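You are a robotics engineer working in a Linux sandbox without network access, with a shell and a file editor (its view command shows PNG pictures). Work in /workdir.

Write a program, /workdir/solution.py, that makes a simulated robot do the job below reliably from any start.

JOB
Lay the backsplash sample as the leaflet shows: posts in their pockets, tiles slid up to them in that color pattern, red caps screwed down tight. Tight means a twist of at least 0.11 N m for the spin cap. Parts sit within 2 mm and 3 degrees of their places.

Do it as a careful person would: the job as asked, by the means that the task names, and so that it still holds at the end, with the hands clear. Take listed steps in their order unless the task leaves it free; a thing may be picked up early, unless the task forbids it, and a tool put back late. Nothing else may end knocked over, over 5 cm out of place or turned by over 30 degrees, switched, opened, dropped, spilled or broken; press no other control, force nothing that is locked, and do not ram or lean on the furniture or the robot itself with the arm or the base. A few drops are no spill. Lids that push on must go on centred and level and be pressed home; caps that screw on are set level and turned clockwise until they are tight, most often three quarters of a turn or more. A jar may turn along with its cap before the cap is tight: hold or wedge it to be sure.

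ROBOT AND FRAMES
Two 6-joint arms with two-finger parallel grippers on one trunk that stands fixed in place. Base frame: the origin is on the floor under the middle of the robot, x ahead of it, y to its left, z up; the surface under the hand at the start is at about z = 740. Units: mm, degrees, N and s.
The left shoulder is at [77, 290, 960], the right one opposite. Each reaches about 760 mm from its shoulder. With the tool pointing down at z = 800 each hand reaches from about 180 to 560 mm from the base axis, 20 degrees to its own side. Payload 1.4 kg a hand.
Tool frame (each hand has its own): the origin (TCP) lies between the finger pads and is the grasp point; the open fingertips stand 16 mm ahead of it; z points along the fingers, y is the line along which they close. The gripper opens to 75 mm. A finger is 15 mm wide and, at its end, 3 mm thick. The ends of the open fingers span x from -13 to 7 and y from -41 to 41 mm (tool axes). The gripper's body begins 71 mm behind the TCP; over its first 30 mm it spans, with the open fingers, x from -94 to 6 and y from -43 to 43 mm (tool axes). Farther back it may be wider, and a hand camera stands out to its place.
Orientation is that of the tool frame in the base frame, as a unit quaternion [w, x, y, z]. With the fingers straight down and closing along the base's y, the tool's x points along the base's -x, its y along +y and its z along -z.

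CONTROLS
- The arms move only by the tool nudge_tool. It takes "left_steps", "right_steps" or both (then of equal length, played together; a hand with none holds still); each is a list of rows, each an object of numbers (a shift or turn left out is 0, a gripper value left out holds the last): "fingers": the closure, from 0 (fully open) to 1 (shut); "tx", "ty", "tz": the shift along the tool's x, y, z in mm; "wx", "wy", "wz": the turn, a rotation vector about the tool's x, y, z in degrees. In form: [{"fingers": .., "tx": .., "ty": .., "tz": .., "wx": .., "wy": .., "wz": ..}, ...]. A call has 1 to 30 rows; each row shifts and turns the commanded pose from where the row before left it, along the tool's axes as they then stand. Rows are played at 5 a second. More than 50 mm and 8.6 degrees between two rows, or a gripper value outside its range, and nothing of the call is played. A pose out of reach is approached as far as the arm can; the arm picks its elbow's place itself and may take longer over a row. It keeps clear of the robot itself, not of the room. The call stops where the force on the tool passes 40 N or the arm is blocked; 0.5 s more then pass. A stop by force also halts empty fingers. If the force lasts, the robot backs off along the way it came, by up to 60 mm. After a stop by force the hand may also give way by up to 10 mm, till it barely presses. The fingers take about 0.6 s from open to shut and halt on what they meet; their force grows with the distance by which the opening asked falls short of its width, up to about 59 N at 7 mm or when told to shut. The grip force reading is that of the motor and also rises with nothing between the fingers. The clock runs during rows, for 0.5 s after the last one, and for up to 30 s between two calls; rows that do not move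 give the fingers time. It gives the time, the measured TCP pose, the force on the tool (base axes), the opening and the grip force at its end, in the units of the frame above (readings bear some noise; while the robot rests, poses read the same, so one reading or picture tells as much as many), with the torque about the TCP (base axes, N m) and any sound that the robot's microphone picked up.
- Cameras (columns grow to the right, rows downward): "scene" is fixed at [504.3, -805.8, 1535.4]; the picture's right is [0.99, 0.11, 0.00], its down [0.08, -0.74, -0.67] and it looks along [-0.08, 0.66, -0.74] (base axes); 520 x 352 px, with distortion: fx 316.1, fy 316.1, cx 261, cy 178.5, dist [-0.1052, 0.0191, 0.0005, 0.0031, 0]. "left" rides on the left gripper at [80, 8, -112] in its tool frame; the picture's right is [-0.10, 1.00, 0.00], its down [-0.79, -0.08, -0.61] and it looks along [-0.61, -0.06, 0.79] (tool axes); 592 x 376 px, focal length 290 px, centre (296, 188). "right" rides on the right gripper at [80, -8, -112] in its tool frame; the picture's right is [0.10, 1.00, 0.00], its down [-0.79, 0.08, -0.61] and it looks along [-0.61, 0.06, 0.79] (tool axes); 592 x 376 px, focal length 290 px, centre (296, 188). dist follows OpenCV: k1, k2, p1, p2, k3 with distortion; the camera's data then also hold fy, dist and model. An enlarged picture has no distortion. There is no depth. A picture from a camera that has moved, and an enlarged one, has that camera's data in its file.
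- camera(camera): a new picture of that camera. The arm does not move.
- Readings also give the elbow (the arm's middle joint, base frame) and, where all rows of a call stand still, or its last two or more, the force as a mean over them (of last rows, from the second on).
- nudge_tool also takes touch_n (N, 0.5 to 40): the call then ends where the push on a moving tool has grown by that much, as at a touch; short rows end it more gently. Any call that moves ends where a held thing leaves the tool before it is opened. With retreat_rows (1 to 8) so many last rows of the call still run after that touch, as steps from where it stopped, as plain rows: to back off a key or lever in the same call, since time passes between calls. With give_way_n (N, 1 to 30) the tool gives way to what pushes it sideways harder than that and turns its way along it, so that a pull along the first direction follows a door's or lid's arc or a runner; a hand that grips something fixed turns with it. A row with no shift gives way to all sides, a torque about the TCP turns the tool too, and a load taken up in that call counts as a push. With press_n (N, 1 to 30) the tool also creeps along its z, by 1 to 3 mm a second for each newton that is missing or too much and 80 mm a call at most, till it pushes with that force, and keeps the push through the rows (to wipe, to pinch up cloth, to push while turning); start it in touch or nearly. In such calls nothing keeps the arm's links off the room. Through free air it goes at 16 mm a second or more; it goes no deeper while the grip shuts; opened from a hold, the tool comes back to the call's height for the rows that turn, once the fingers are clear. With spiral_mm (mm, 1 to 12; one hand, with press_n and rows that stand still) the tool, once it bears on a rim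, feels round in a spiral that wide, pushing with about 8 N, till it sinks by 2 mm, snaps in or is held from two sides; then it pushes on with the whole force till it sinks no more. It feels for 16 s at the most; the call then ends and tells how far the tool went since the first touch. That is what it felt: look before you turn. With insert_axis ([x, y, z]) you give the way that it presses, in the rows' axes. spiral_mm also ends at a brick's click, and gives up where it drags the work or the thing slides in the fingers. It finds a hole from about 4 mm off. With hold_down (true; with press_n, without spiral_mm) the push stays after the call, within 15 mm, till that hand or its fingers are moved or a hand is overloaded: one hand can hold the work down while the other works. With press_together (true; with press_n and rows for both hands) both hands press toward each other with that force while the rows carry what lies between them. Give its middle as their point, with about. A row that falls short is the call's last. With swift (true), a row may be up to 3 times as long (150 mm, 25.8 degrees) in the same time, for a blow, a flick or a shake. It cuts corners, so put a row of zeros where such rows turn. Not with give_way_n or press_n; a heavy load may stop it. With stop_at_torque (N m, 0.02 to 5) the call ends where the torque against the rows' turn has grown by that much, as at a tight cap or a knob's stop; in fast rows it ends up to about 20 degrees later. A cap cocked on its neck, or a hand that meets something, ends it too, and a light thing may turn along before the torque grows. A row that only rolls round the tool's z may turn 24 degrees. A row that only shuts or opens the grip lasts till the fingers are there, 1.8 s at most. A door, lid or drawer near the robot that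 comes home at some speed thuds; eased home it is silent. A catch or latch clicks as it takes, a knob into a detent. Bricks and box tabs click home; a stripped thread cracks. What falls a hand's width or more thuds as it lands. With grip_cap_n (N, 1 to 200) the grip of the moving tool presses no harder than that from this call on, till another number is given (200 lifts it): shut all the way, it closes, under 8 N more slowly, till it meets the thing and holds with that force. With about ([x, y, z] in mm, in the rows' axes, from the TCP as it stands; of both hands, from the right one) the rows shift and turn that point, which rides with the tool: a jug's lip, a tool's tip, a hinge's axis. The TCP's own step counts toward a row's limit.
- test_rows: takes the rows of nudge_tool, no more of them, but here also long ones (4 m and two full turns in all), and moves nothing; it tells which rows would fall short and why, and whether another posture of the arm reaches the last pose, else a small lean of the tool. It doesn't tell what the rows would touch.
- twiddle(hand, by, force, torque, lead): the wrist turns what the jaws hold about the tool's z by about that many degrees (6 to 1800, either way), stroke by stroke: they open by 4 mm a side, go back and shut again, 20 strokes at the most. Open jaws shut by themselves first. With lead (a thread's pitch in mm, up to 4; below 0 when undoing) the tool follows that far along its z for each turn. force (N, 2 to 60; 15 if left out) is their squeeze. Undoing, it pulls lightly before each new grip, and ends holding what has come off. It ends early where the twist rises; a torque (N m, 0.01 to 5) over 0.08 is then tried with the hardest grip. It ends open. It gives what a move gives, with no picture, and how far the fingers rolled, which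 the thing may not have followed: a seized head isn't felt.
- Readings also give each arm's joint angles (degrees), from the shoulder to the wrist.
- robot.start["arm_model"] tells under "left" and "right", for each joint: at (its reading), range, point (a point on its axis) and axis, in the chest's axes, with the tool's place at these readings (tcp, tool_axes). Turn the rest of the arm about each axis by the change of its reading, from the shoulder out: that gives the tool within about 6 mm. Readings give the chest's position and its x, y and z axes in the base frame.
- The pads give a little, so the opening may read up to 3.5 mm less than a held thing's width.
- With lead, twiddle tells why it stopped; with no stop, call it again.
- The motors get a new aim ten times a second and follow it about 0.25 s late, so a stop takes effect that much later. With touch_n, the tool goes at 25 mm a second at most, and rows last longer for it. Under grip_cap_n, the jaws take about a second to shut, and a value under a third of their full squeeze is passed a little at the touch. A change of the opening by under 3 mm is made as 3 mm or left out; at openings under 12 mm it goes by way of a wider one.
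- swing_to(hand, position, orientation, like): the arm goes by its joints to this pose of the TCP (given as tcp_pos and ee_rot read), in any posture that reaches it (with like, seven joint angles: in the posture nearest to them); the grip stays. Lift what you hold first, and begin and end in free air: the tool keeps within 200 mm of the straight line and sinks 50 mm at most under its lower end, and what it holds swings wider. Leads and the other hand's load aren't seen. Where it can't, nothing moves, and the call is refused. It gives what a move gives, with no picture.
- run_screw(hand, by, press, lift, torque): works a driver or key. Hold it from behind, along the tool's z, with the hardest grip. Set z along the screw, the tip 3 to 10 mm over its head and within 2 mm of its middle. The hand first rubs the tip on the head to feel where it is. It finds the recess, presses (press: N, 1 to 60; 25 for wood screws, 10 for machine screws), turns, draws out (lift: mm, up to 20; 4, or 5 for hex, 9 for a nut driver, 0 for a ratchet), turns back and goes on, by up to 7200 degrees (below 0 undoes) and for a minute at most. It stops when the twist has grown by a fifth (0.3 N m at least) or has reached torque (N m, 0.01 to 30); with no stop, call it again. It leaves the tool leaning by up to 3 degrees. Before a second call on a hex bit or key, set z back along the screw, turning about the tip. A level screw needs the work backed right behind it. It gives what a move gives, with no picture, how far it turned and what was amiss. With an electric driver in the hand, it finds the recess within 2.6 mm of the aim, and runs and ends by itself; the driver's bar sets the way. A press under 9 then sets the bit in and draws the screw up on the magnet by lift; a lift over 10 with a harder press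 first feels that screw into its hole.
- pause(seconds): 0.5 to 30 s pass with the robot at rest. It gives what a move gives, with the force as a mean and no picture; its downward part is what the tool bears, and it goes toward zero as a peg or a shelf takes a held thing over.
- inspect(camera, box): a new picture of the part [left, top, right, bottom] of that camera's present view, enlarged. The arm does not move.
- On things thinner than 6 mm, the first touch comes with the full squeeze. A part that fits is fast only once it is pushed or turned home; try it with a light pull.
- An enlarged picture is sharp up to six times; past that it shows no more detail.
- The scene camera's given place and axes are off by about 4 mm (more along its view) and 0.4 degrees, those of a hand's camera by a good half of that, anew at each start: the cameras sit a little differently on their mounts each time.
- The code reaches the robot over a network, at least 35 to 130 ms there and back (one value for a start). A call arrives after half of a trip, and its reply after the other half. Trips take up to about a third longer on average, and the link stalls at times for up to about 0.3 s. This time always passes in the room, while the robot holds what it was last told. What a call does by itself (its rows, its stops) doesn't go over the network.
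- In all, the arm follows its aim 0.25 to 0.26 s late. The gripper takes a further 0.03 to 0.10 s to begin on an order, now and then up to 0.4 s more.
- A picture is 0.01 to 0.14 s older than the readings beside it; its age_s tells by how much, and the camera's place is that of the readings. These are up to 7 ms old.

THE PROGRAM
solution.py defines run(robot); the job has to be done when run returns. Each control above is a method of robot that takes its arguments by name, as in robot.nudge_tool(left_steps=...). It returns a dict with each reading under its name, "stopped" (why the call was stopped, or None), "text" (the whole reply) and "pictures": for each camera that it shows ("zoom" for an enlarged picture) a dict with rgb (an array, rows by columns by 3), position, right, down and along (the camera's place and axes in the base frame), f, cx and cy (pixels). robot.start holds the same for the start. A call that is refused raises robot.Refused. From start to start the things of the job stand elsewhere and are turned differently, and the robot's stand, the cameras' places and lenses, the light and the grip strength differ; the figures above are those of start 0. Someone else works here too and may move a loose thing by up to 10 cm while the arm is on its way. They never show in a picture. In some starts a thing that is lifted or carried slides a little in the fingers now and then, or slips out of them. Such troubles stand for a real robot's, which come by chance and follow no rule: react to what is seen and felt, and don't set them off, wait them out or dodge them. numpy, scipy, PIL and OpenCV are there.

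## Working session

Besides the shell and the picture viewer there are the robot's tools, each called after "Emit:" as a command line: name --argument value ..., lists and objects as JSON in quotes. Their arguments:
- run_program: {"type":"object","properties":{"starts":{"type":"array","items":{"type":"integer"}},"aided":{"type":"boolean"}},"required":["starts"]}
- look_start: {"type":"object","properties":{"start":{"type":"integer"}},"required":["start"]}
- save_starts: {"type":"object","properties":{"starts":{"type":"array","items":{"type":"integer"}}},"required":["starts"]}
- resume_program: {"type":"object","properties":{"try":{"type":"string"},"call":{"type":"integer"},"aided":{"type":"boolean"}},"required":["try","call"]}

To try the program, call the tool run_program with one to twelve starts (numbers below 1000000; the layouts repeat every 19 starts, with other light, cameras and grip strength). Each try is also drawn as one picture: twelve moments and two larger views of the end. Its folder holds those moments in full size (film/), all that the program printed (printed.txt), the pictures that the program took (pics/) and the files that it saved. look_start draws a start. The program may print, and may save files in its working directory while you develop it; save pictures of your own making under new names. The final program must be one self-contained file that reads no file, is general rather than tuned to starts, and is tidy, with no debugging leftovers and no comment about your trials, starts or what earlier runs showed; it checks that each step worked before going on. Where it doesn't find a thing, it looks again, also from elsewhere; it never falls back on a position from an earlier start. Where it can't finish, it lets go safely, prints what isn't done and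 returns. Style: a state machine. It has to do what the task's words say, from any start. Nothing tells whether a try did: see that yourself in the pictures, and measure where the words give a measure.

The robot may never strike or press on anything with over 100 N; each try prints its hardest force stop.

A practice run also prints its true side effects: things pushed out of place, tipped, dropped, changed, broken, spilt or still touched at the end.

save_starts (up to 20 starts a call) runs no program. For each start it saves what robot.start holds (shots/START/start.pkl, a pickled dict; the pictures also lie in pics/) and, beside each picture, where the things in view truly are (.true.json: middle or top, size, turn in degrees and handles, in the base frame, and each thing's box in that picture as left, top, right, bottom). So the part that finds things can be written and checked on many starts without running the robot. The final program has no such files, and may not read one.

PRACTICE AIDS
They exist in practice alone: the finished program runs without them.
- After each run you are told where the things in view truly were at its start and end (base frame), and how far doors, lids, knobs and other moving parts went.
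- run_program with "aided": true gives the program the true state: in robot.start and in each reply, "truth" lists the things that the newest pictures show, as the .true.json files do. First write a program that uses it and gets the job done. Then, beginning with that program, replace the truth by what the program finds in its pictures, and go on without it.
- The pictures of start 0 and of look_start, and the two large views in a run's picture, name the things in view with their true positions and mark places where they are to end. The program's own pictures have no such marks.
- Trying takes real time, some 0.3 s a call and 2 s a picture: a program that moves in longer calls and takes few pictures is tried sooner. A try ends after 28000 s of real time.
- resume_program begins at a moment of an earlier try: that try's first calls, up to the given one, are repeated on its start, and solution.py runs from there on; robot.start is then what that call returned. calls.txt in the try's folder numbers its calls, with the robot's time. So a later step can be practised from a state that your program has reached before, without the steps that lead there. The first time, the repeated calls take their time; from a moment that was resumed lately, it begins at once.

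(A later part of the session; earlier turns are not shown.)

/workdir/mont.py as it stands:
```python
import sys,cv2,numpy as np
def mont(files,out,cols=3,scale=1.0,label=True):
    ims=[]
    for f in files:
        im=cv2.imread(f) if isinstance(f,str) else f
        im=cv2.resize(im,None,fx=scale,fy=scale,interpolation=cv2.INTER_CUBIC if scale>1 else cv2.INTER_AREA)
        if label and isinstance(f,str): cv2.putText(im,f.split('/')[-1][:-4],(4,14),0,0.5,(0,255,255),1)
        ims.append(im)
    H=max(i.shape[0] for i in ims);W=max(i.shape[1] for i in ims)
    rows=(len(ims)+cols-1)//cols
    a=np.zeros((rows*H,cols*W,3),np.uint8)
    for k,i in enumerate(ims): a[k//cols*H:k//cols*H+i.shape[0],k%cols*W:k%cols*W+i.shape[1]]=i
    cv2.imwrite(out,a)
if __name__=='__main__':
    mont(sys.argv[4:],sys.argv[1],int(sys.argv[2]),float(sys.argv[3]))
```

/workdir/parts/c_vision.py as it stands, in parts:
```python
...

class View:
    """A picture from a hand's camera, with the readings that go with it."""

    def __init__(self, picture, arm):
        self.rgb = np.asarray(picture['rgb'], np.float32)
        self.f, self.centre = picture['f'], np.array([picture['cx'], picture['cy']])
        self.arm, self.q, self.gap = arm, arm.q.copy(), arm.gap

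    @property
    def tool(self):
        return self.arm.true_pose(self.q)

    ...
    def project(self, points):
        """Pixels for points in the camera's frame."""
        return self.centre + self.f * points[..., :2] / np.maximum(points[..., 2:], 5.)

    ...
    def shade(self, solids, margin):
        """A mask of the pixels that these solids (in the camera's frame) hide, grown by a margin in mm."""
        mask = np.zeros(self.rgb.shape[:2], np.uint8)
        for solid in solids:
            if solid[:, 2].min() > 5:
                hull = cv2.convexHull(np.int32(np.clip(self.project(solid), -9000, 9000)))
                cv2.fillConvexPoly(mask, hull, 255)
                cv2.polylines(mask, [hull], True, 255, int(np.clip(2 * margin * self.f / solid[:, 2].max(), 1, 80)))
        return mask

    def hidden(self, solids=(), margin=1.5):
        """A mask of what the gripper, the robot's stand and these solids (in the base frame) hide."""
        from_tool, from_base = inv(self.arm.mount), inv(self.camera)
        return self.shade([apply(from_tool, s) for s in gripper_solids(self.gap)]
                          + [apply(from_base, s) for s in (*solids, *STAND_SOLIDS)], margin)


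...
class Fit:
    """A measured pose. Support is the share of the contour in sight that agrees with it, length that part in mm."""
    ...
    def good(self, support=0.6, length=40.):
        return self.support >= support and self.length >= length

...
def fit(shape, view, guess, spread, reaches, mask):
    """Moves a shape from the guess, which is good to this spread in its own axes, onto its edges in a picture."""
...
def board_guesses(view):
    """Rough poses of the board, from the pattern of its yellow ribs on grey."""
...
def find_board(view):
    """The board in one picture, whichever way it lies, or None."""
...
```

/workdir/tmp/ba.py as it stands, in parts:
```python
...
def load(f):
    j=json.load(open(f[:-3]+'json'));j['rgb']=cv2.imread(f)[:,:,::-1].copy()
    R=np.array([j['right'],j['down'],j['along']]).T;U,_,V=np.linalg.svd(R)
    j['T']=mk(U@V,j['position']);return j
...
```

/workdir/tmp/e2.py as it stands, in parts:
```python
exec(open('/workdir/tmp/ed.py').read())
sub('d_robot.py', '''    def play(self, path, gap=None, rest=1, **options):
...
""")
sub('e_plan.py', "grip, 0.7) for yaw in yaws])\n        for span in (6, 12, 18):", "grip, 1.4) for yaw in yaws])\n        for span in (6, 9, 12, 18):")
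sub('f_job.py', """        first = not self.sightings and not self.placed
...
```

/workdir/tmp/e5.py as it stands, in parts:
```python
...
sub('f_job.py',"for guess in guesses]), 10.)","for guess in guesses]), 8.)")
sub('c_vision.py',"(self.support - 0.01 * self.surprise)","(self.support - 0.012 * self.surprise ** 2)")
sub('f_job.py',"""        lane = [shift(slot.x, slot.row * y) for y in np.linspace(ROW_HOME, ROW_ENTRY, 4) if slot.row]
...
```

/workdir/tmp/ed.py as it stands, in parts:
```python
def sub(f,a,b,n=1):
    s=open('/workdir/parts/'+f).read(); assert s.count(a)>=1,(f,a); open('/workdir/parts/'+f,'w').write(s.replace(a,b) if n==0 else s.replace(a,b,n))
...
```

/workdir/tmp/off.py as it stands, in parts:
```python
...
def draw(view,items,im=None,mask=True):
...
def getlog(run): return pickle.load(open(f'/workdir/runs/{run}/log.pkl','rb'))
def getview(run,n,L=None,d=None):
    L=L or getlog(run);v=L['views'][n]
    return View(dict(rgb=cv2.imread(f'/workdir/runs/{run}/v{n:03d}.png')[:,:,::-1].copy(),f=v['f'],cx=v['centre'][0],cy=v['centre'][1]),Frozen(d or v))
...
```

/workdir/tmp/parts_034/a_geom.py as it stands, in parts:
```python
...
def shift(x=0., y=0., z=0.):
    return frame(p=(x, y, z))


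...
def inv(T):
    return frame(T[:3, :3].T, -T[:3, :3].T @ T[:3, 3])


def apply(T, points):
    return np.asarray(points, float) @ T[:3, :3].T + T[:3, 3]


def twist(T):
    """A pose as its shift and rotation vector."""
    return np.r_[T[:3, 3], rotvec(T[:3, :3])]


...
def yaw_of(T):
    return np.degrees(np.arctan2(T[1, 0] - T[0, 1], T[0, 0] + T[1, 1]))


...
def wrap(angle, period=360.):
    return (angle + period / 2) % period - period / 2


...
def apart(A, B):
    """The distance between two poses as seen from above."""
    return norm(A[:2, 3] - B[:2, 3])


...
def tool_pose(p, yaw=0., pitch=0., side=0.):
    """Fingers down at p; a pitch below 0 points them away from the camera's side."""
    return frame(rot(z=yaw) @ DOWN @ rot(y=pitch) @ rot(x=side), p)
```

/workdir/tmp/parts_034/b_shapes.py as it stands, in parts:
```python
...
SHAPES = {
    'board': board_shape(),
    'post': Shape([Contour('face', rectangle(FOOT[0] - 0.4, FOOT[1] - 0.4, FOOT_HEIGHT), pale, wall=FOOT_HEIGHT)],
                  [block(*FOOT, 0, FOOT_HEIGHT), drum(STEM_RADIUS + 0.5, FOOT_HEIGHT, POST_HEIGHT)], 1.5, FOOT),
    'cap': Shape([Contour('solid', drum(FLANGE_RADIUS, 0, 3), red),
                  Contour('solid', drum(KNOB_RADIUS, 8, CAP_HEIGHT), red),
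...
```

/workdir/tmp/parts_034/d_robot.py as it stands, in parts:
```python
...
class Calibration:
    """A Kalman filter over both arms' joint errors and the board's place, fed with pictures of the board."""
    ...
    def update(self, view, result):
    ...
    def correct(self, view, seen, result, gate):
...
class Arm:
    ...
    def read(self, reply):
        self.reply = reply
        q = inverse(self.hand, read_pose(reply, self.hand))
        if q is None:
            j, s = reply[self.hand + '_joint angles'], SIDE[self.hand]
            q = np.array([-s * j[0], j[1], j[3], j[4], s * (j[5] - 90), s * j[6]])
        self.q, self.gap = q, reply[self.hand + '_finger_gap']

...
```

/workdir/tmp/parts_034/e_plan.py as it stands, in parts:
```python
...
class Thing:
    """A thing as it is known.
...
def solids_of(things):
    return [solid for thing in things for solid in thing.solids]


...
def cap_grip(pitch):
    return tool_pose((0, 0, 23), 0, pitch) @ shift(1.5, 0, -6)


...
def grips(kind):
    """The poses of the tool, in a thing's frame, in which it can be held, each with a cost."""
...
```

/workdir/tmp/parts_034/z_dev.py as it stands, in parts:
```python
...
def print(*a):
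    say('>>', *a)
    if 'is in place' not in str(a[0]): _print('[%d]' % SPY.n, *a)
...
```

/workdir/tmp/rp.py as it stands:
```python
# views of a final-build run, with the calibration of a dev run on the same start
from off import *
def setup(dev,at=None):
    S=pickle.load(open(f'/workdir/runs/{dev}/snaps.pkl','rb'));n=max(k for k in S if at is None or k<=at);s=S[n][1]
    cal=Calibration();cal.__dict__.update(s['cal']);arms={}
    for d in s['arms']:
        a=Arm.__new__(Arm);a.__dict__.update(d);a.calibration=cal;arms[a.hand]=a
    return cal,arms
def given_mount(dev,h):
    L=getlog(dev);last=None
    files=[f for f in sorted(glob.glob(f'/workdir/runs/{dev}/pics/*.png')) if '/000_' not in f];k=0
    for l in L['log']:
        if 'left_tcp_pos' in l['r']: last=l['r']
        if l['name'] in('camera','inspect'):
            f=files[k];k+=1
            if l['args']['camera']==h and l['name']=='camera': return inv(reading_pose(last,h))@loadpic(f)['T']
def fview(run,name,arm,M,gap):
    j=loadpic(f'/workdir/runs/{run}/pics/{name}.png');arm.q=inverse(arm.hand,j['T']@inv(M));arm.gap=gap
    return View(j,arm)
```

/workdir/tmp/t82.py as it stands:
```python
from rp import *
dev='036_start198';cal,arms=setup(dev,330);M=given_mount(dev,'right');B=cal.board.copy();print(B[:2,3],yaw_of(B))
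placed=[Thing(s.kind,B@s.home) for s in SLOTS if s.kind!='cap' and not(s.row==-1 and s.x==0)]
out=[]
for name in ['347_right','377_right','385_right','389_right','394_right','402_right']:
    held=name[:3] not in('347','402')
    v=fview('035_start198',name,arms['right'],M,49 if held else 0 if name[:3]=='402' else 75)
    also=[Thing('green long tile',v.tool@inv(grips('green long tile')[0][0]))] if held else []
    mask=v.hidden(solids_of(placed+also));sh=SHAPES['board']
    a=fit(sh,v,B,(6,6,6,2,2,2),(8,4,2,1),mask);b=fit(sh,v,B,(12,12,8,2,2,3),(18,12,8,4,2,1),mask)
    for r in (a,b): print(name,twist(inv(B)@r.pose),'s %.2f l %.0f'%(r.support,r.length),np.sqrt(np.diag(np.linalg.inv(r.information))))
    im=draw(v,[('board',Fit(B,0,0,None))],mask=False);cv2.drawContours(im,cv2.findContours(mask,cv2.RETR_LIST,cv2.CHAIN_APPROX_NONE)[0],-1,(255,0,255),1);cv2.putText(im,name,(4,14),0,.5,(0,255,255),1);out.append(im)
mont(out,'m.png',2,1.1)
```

View /workdir/tmp/m.png

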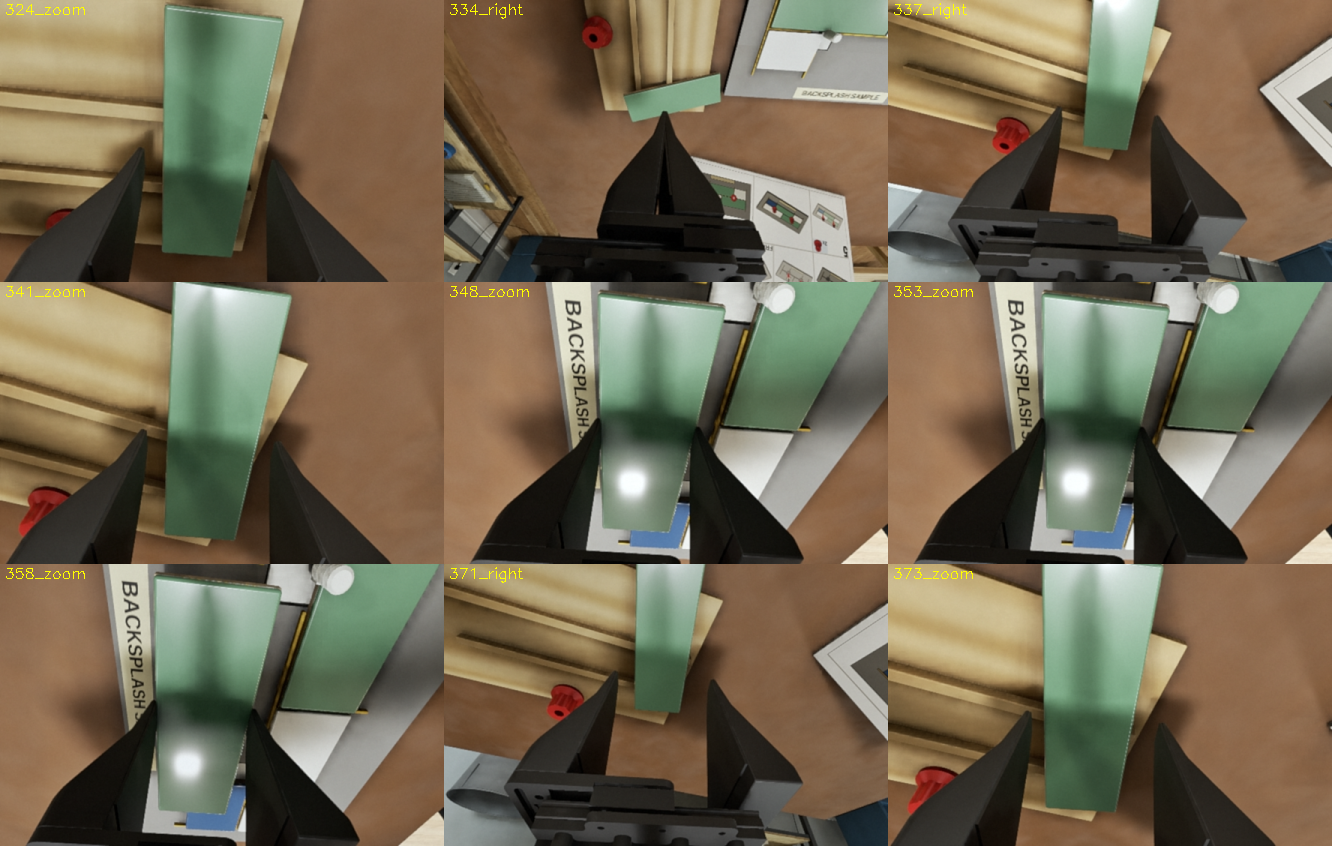

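```bash
cd /workdir/tmp; python3 --version; grep -H "DROP cap" ../runs/032_*/printed.txt | cut -c1-150; for s in 155 157 162; do echo $s; grep -A14 "DROP cap" ../runs/032_start$s/log.txt | cut -c1-220 | head -30; done; cat > t85.py <<'E'
from rp import *
dev='036_start195';cal,arms=setup(dev,330);M=given_mount(dev,'right')
v=fview('035_start195','348_zoom',arms['right'],M,49);sh=SHAPES['green long tile'];out=[]
for pitch,off in ((0,10),):
  best=[]
  for grip,c in grips('green long tile'):
    g=v.tool@inv(grip)
    r=fit(sh,v,g,(6,2,4,2,4,2),(8,6,4,2.5,1.5,1),v.hidden());best.append((r.support,r.length,r,grip))
  best.sort(key=lambda b:-b[0]*b[1])
  for b in best[:4]: print('%.2f %d'%b[:2],twist(inv(v.tool@inv(b[3]))@b[2].pose),twist(b[3]))
cv2.imwrite('m2.png',draw(v,[('green long tile',best[0][2])]))
E
python3 t85.py
```

```text
Python 3.13.15
../runs/032_start155/printed.txt:[473] DROP cap row 13 of 18 tcp [339 128 845] ([337.0, 58.0, 757.0], [38.0, 38.0, 29.0], {'tilt': 102})
../runs/032_start157/printed.txt:[413] DROP cap row 8 of 32 tcp [349  57 841] ([357.0, 28.0, 754.0], [38.0, 38.0, 29.0], {'tilt': 180})
../runs/032_start159/printed.txt:[476] DROP cap row 17 of 26 tcp [451 120 837] ([438.0, 134.0, 766.0], [38.0, 38.0, 29.0], {'tilt': 20})
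../runs/032_start160/printed.txt:[464] DROP cap row 6 of 17 tcp [400 139 846] ([380.0, 168.0, 760.0], [38.0, 38.0, 29.0], {'tilt': 0})
../runs/032_start162/printed.txt:[516] DROP cap row 26 of 25 tcp [ 506 -345  838] ([538.0, -345.0, 760.0], [38.0, 38.0, 29.0], {'tilt': 135})
155
[473 680s] >> DROP cap row 13 of 18 tcp [339 128 845] ([337.0, 58.0, 757.0], [38.0, 38.0, 29.0], {'tilt': 102})
[473 680s] >> Setback in PUT: dropped on purpose.
[473 680s] RECOVER left
[474 682s] >> The cap has left the hand.
[476 684s] SURVEY left
[520 746s] >> Not found: cap
[520 746s] board [ 309.8 -152.6] 99.56 [('cap', 410, -576, 748, 682)] rest [('white l', 573, -319, 125), ('post', 383, 26, 82)]
[520 746s] FINISH right
[522 749s] >> Not done: left cap, right cap.
[523 749s] TRUTH front middle g 1.0 0.9 z4.0 y0.0; rear right whi 0.8 0.9 z4.0 y0.0; rear left gree 0.6 -0.2 z4.0 y0.0; front left whi 0.1 -0.0 z4.0 y0.0; front right bl 1.0 2.0 z4.0 y0.0; left post 0.4 -0.1 z14.0 y0.0; 
157
[413 582s] >> DROP cap row 8 of 32 tcp [349  57 841] ([357.0, 28.0, 754.0], [38.0, 38.0, 29.0], {'tilt': 180})
[413 582s] >> Setback in PUT: dropped on purpose.
[413 582s] RECOVER right
[414 583s] >> The cap has left the hand.
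[416 585s] SURVEY right
[474 677s] >> Not found: cap
[474 677s] board [ 399.8 -167.4] 91.77 [('cap', 435, -538, 749, 692)] rest [('white l', 405, 6, 82)]
[474 677s] FINISH right
[476 680s] >> Not done: left cap, right cap.
[477 680s] TRUTH front middle g 0.5 0.4 z4.0 y0.0; rear right whi 0.2 -1.1 z4.0 y0.0; rear left gree -0.1 -0.7 z4.0 y0.0; front left whi 0.1 -0.6 z4.0 y0.0; front right bl -0.1 0.4 z4.0 y0.0; left post -0.6 -0.3 z14.0 y0
162
[516 740s] >> DROP cap row 26 of 25 tcp [ 506 -345  838] ([538.0, -345.0, 760.0], [38.0, 38.0, 29.0], {'tilt': 135})
[516 740s] >> Setback in PUT: dropped on purpose.
[516 740s] RECOVER right
[517 741s] >> The cap has left the hand.
[519 744s] SURVEY right
[564 810s] board [ 536.5 -119.7] 91.37 [('cap', 494, 274, 741, 1228), ('cap', 488, -343, 747, 61)] rest [('post', 564, 26, 44)]
[564 810s] route left cap from [ 488.8 -343.4  747.2] cost 0.39 right grip [-1.5  0.  29. ] pitch 0 
[564 810s] APPROACH left
[569 818s] >> No cap is where it was seen.
[569 818s] SURVEY right
[614 884s] board [ 536.5 -119.7] 91.37 [('cap', 494, 274, 741, 1592), ('cap', 487, -341, 746, 64)] rest [('post', 564, 26, 44)]
[614 884s] route left cap from [ 487.4 -341.2  746.3] cost 0.39 right grip [-1.5  0.  29. ] pitch 0 
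[614 884s] APPROACH left
[619 893s] >> No cap is where it was seen.
[619 893s] SURVEY right
0.81 249 [22.04  0.08 -3.09 -0.32  3.48  0.06] [ 11.2   0.   17.7   0.  180.    0. ]
0.80 249 [  6.64   0.05   2.32  -0.76 -14.38  -0.05] [-10.06   0.    18.76   0.   162.     0.  ]
0.80 246 [ 3.76  0.07 -0.11 -0.52 -6.46  0.02] [-10.51   0.    18.5    0.   170.     0.  ]
0.78 240 [33.3   0.11 -5.64  0.13 20.34  0.04] [  28.98    0.     17.41   -0.   -163.     -0.  ]
```

```bash
cd /workdir/tmp; cat > t86.py <<'E'
from off import *
out=[]
for run,n0,n1,c in (('032_start155',476,520,(337,58,757)),('032_start157',416,474,(357,28,754)),('032_start162',519,570,(538,-345,760))):
    L=getlog(run);k=0
    for n in sorted(L['views']):
        if n0<n<=n1:
            v=getview(run,n,L);p=apply(inv(v.camera),np.array(c,float));u=v.project(p)
            if p[2]>30 and 0<u[0]<592 and 0<u[1]<376 and v.hidden()[int(u[1]),int(u[0])]==0 and k<8:
                im=cv2.getRectSubPix(np.uint8(v.rgb[:,:,::-1]),(80,80),tuple(map(float,u)));im=cv2.resize(im,None,fx=2,fy=2,interpolation=cv2.INTER_CUBIC);cv2.putText(im,f'{run[-3:]} {n}',(2,12),0,.4,(0,255,255));out.append(im);k+=1
    out+=[np.zeros((160,160,3),np.uint8)]*(8-k)
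mont(out,'m.png',8,1)
E
python3 t86.py
```

```text
(no output)
```

View /workdir/tmp/m.png

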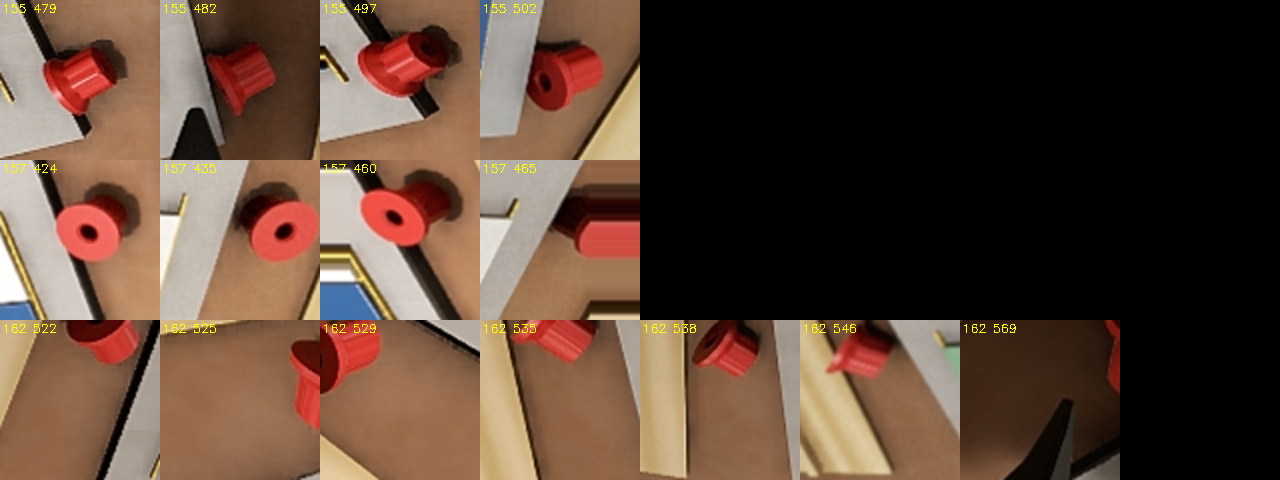

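```bash
cd /workdir; cp -r parts tmp/parts_036; diff -r parts tmp/parts_034 | head -20; cat tmp/ed.py; python3 - <<'E'
exec(open('/workdir/tmp/ed.py').read())
sub('c_vision.py','''        for solid in solids:
            if solid[:, 2].min() > 5:
                hull = cv2.convexHull(np.int32(np.clip(self.project(solid), -9000, 9000)))
''','''        for solid in map(before_lens, solids):
            if len(solid):
                hull = cv2.convexHull(np.int32(self.project(solid)))
''')
sub('c_vision.py','''class View:
''','''def before_lens(solid, near=12.):
    """The corners of that part of a convex solid (in the camera's frame) which lies ahead of the lens."""
    ahead, behind = solid[solid[:, 2] > near], solid[solid[:, 2] <= near, None]
    cuts = ahead + (behind - ahead) * (ahead[:, 2:] - near) / (ahead[:, 2:] - behind[..., 2:])
    return np.r_[ahead, cuts.reshape(-1, 3)]


class View:
''')
sub('e_plan.py','''    return tool_pose((0, 0, 23), 0, pitch) @ shift(1.5, 0, -6)''','''    return tool_pose((0, 0, 23 - min(pitch, 0) / 10), 0, pitch) @ shift(1.5, 0, -6)''')
E
cd tmp; python3 t82.py
```

```text
diff -r parts/c_vision.py tmp/parts_034/c_vision.py
274c274
<     """Fits a loose thing near a rough pose, with its underside at about this height. It may lean on an edge."""
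---
>     """Fits a loose thing that stands upright near a rough pose, with its underside at about this height."""
277,278c277
<         level, leaning = (fit(shape, view, pose, (10, 10, 6, tilt, tilt, 8), (8, 4, 2, 1.5), mask) for tilt in (2.25, 8))
<         return leaning if leaning.support > max(level.support + 0.06, 0.93) else level
---
>         return fit(shape, view, pose, (10, 10, 6, 2.25, 2.25, 8), (8, 4, 2, 1.5), mask)
diff -r parts/f_job.py tmp/parts_034/f_job.py
379c379,380
<             pose = self.track(thing, (5, 5, 4, 7, 7, 6), support=0.86 if thing.kind == 'post' else 0.65)
---
>             spread = (5, 5, 4, 1.5, 1.5, 4) if tile else (5, 5, 4, 7, 7, 6)
>             pose = self.track(thing, spread, support=0.86 if thing.kind == 'post' else 0.65)
def sub(f,a,b,n=1):
    s=open('/workdir/parts/'+f).read(); assert s.count(a)>=1,(f,a); open('/workdir/parts/'+f,'w').write(s.replace(a,b) if n==0 else s.replace(a,b,n))
def swap(f,start,end,new):
    s=open('/workdir/parts/'+f).read(); i=s.index(start); j=s.index(end,i) if end else len(s); open('/workdir/parts/'+f,'w').write(s[:i]+new+s[j:])
[472.28 -97.55] 104.16856774485015
347_right [ 0.82 -1.86  0.49  0.76 -0.46 -0.06] s 1.00 l 260 [0.35 0.2  0.4  0.31 0.19 0.14]
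347_right [ 0.76 -1.77  0.48  0.65 -0.43 -0.06] s 0.98 l 236 [0.33 0.21 0.4  0.32 0.19 0.14]
377_right [ 0.    1.84 -1.7   0.02 -0.17  0.13] s 1.00 l 164 [6.   1.8  1.76 1.82 0.21 0.21]
377_right [ 2.09  2.2  -1.26 -0.38 -0.24  0.05] s 0.96 l 176 [1.23 1.8  1.84 1.85 0.21 0.22]
385_right [ 2.35  1.58 -0.58 -0.42 -0.23 -0.05] s 0.90 l 152 [1.11 1.43 1.28 1.24 0.2  0.22]
385_right [50.58  4.7  -5.2   1.16 -2.63 -3.53] s 0.61 l 136 [0.82 0.45 0.43 0.3  0.24 0.34]
389_right [ 0.85  0.93 -0.22 -0.23  0.8   1.72] s 0.81 l 116 [5.77 1.98 1.77 1.72 0.25 0.31]
389_right [ 9.11  7.79 -3.45 -0.85 -3.46 -5.03] s 0.74 l 100 [5.86 1.13 2.37 1.73 0.38 0.53]
394_right [ 0.86  0.37  0.25 -0.21  0.74  1.59] s 0.81 l 120 [5.76 2.06 1.68 1.73 0.25 0.31]
394_right [12.02  5.58 -1.6  -1.09 -2.75 -3.73] s 0.73 l 108 [0.98 1.13 1.73 1.36 0.29 0.4 ]
402_right [ 0.85 -0.33  0.07 -0.1  -0.57  0.17] s 0.98 l 212 [1.96 1.64 0.93 0.86 0.68 0.71]
402_right [ 0.88 -0.3   0.07 -0.11 -0.56  0.16] s 0.98 l 212 [2.18 1.82 0.97 0.91 0.76 0.79]
```

View /workdir/tmp/m.png

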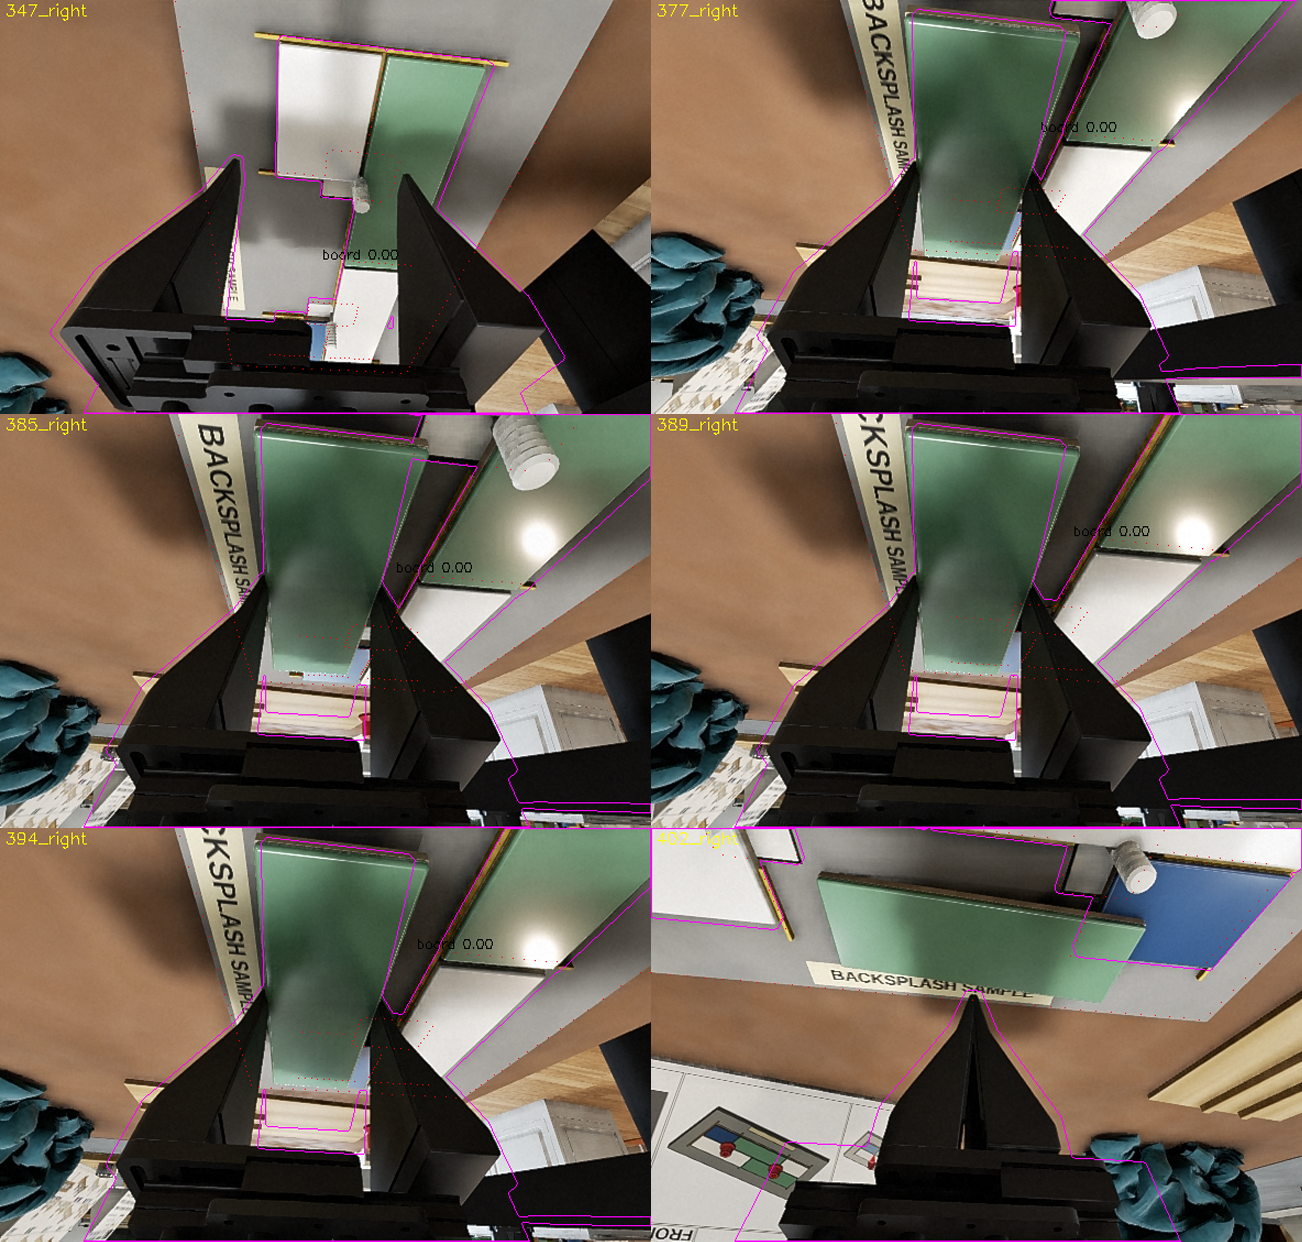

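```bash
cd /workdir/tmp; cat > t87.py <<'E'
from off import *
from multiprocessing import Pool
class V: pass
def one(d):
    run=os.path.basename(d)
    try: L=getlog(run);S=pickle.load(open(d+'/snaps.pkl','rb'))
    except Exception: return []
    if min(S)>0: return []
    by={}
    for f in L['fits']:
        if f['kind']=='board': by.setdefault(f['views'][0]['n'],[]).append(f)
    cal=Calibration();out=[]
    for n in sorted(by):
        F=by[n];R=[Fit(**f['res']) for f in F];sp=F[0]['spread'][0]
        if sp==15:
            R.sort(key=lambda f:-f.support)
            if not(R[0].good(.7,450) and R[0].support>R[1].support+.04): continue
            r=R[0]
        else:
            r=R[0]
            if len(F)>1 and F[1]['spread'][0]==12 and R[1].support>r.support+.15: r=R[1]
            if not r.good(.7,200): continue
        w=F[0]['views'][0];v=V();v.arm=V();v.arm.hand=w['hand'];v.arm.mount=w['mount'];v.q=w['q'];v.camera=w['tool']@w['mount']
        seen=inv(w['tool'])@r.pose;g=None
        if cal.knows_board:
            for g in (10,20,30,45,60,100,200,1e9):
                c=Calibration();c.__dict__.update(cal.__dict__)
                if c.correct(v,seen,r,g): break
            out.append((run,n,sp,g,r.support,r.length,r.surprise,twist(inv(cal.board)@r.pose)))
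        cal.update(v,r)
    return out
with Pool(2) as p: R=sum(p.map(one,sorted(glob.glob('../runs/02[5-9]_*')+glob.glob('../runs/03*'))),[])
print(len(R),Counter(r[3] for r in R));print('surprise',np.percentile([r[6] for r in R if r[2]==6],[50,90,99,99.9,100]))
for r in R:
    if r[3]>45 or (r[2]==6 and r[6]>3): print(r[0],r[1],r[2],r[3],'s%.2f l%d sur%.1f'%r[4:7],r[7])
E
time python3 t87.py
```

```text
multiprocessing.pool.RemoteTraceback: 
"""
Traceback (most recent call last):
  File "/workdir/tmp/t87.py", line 8, in one
    if min(S)>0: return []
       ~~~^^^
ValueError: min() iterable argument is empty
"""

The above exception was the direct cause of the following exception:

Traceback (most recent call last):
  File "/workdir/tmp/t87.py", line 32, in <module>
    with Pool(2) as p: R=sum(p.map(one,sorted(glob.glob('../runs/02[5-9]_*')+glob.glob('../runs/03*'))),[])
                             ~~~~~^^^^^^^^^^^^^^^^^^^^^^^^^^^^^^^^^^^^^^^^^^^^^^^^^^^^^^^^^^^^^^^^^^^^^
ValueError: min() iterable argument is empty

real	0m48.723s
user	1m25.941s
sys	0m0.957s
```

```bash
cd /workdir/tmp; sed -i 's/if min(S)>0: return/if not S or min(S)>0: return/' t87.py; time python3 t87.py
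```

```text
3376 Counter({10: 3035, 20: 267, 30: 55, 45: 14, 100: 3, 60: 2})
surprise [0.34 0.65 1.22 2.15 3.13]
026_start85 417 6 100 s0.83 l220 sur1.8 [-8.65  2.72 -0.56 -1.5   0.87  0.89]
026_start85 461 6 100 s0.85 l208 sur2.0 [ 9.48  2.1   0.08 -1.8  -0.86 -1.15]
030_start129 316 6 60 s1.00 l248 sur1.2 [-0.    0.77 -4.2   1.95  0.01 -0.16]
034_start176 313 6 100 s0.95 l232 sur2.3 [13.19 -1.33 -0.77  1.36 -0.16 -0.02]
036_start198 327 6 60 s0.85 l208 sur3.1 [18.19  0.2  -2.24  1.23 -0.4  -0.46]
real	0m49.565s
user	1m32.539s
sys	0m0.548s
```

```bash
cd /workdir/tmp; cat > t88.py <<'E'
# finding the board anew with things on it: survey views after drops in dev runs
from off import *
from multiprocessing import Pool
cv2.setNumThreads(1)
def one(d):
    run=os.path.basename(d)
    try: L=getlog(run);S=pickle.load(open(d+'/snaps.pkl','rb'))
    except Exception: return []
    ns=sorted(S);out=[]
    for a,b in zip(ns,ns[1:]):
        if S[a][0]=='SURVEY' and a>0:
            s=S[a][1];cal=Calibration();cal.__dict__.update(s['cal']);B=cal.board
            laid=[Thing(k[2]['kind'][1],v[1]) for k,v in s['job']['placed'][1]]
            for n in sorted(L['views']):
                if a<n<=b and len(laid)>=4:
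                    v=getview(run,n,L);v.arm.cast=[x for x in s['arms'] if x['hand']==v.arm.hand][0].get('cast',np.ones(3,np.float32))
                    sh=SHAPES['board'];ms=lambda g:v.hidden([apply(g,x) for x in solids_of(laid)])
                    ref=fit(sh,v,B,(6,6,6,2,2,2),(8,4,2,1),ms(B))
                    if ref.length<300: continue
                    old=find_board(v);G=board_guesses(v)
                    G=[g for g in G if abs(wrap(yaw_of(g)-yaw_of(B)))<90]
                    r=fit(sh,v,G[0],(15,15,12,4,4,4),(14,10,6,3,2),ms(G[0])) if G else None
                    out.append('%s %d laid %d ref %.2f/%d old %s | guess %s new %s'%(run,n,len(laid),ref.support,ref.length,old and '%.2f/%d %.0f %.0f'%(old.support,old.length,apart(old.pose,B),wrap(yaw_of(old.pose)-yaw_of(B))),G and '%.0f %.0f'%(apart(G[0],B),wrap(yaw_of(G[0])-yaw_of(B))),r and '%.2f/%d %.0f'%(r.support,r.length,apart(r.pose,B))))
    return out[:7]
with Pool(2) as p: R=sum(p.map(one,sorted(glob.glob('../runs/03[24]_*'))),[])
print('\n'.join(R))
E
time python3 t88.py
```

```text
032_start155 252 laid 4 ref 0.97/524 old 0.72/836 1 -1 | guess 3 0 new 0.82/536 0
032_start155 255 laid 4 ref 0.93/452 old None | guess 6 0 new 0.90/640 3
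032_start155 262 laid 4 ref 0.98/648 old 0.74/980 1 0 | guess 2 0 new 0.97/664 1
032_start155 271 laid 4 ref 0.92/348 old None | guess 7 -4 new 0.92/384 0
032_start155 276 laid 4 ref 0.97/576 old None | guess 2 0 new 0.97/608 1
032_start155 285 laid 4 ref 1.00/448 old 0.74/536 4 -1 | guess 3 0 new 1.00/408 3
032_start155 359 laid 5 ref 0.97/444 old None | guess 3 0 new 0.95/448 0
032_start157 266 laid 4 ref 1.00/492 old None | guess 3 0 new 0.93/488 0
032_start157 269 laid 4 ref 0.93/436 old 0.78/600 2 0 | guess 2 0 new 0.93/424 2
032_start157 421 laid 7 ref 1.00/412 old None | guess 5 0 new 1.00/460 2
032_start157 424 laid 7 ref 0.98/332 old None | guess 2 0 new 0.98/336 3
032_start157 430 laid 7 ref 1.00/300 old None | guess 5 0 new 1.00/224 2
032_start157 435 laid 7 ref 1.00/468 old None | guess 3 0 new 1.00/468 2
032_start157 455 laid 7 ref 1.00/360 old 0.80/612 1 0 | guess 3 0 new 1.00/360 2
032_start159 352 laid 5 ref 1.00/424 old None | guess 1 -2 new 0.94/448 1
032_start159 482 laid 8 ref 1.00/420 old None | guess 4 2 new 0.99/444 0
032_start160 337 laid 5 ref 1.00/440 old None | guess 3 0 new 1.00/396 2
032_start160 409 laid 6 ref 0.96/388 old None | guess 2 -0 new 0.96/296 2
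032_start161 343 laid 4 ref 1.00/312 old None | guess 3 -1 new 0.99/360 2
032_start161 442 laid 5 ref 0.98/372 old None | guess 6 -1 new 0.98/348 2
032_start161 445 laid 5 ref 0.94/576 old None | guess 2 -1 new 0.93/568 2
032_start162 380 laid 5 ref 1.00/540 old None | guess 5 1 new 0.99/468 3
032_start162 449 laid 6 ref 0.99/460 old None | guess 5 1 new 1.00/404 2
032_start162 522 laid 7 ref 1.00/416 old None | guess 3 1 new 1.00/376 3
032_start162 525 laid 7 ref 1.00/348 old None | guess 9 -3 new 0.98/388 2
032_start162 535 laid 7 ref 1.00/524 old None | guess 2 1 new 1.00/520 2
032_start162 541 laid 7 ref 1.00/336 old None | guess 59 1 new 0.48/164 55
032_start162 549 laid 7 ref 1.00/524 old None | guess 5 1 new 0.99/436 2
034_start178 266 laid 4 ref 0.99/332 old None | guess 3 2 new 0.99/344 1
real	0m18.789s
user	0m36.023s
sys	0m0.543s
```

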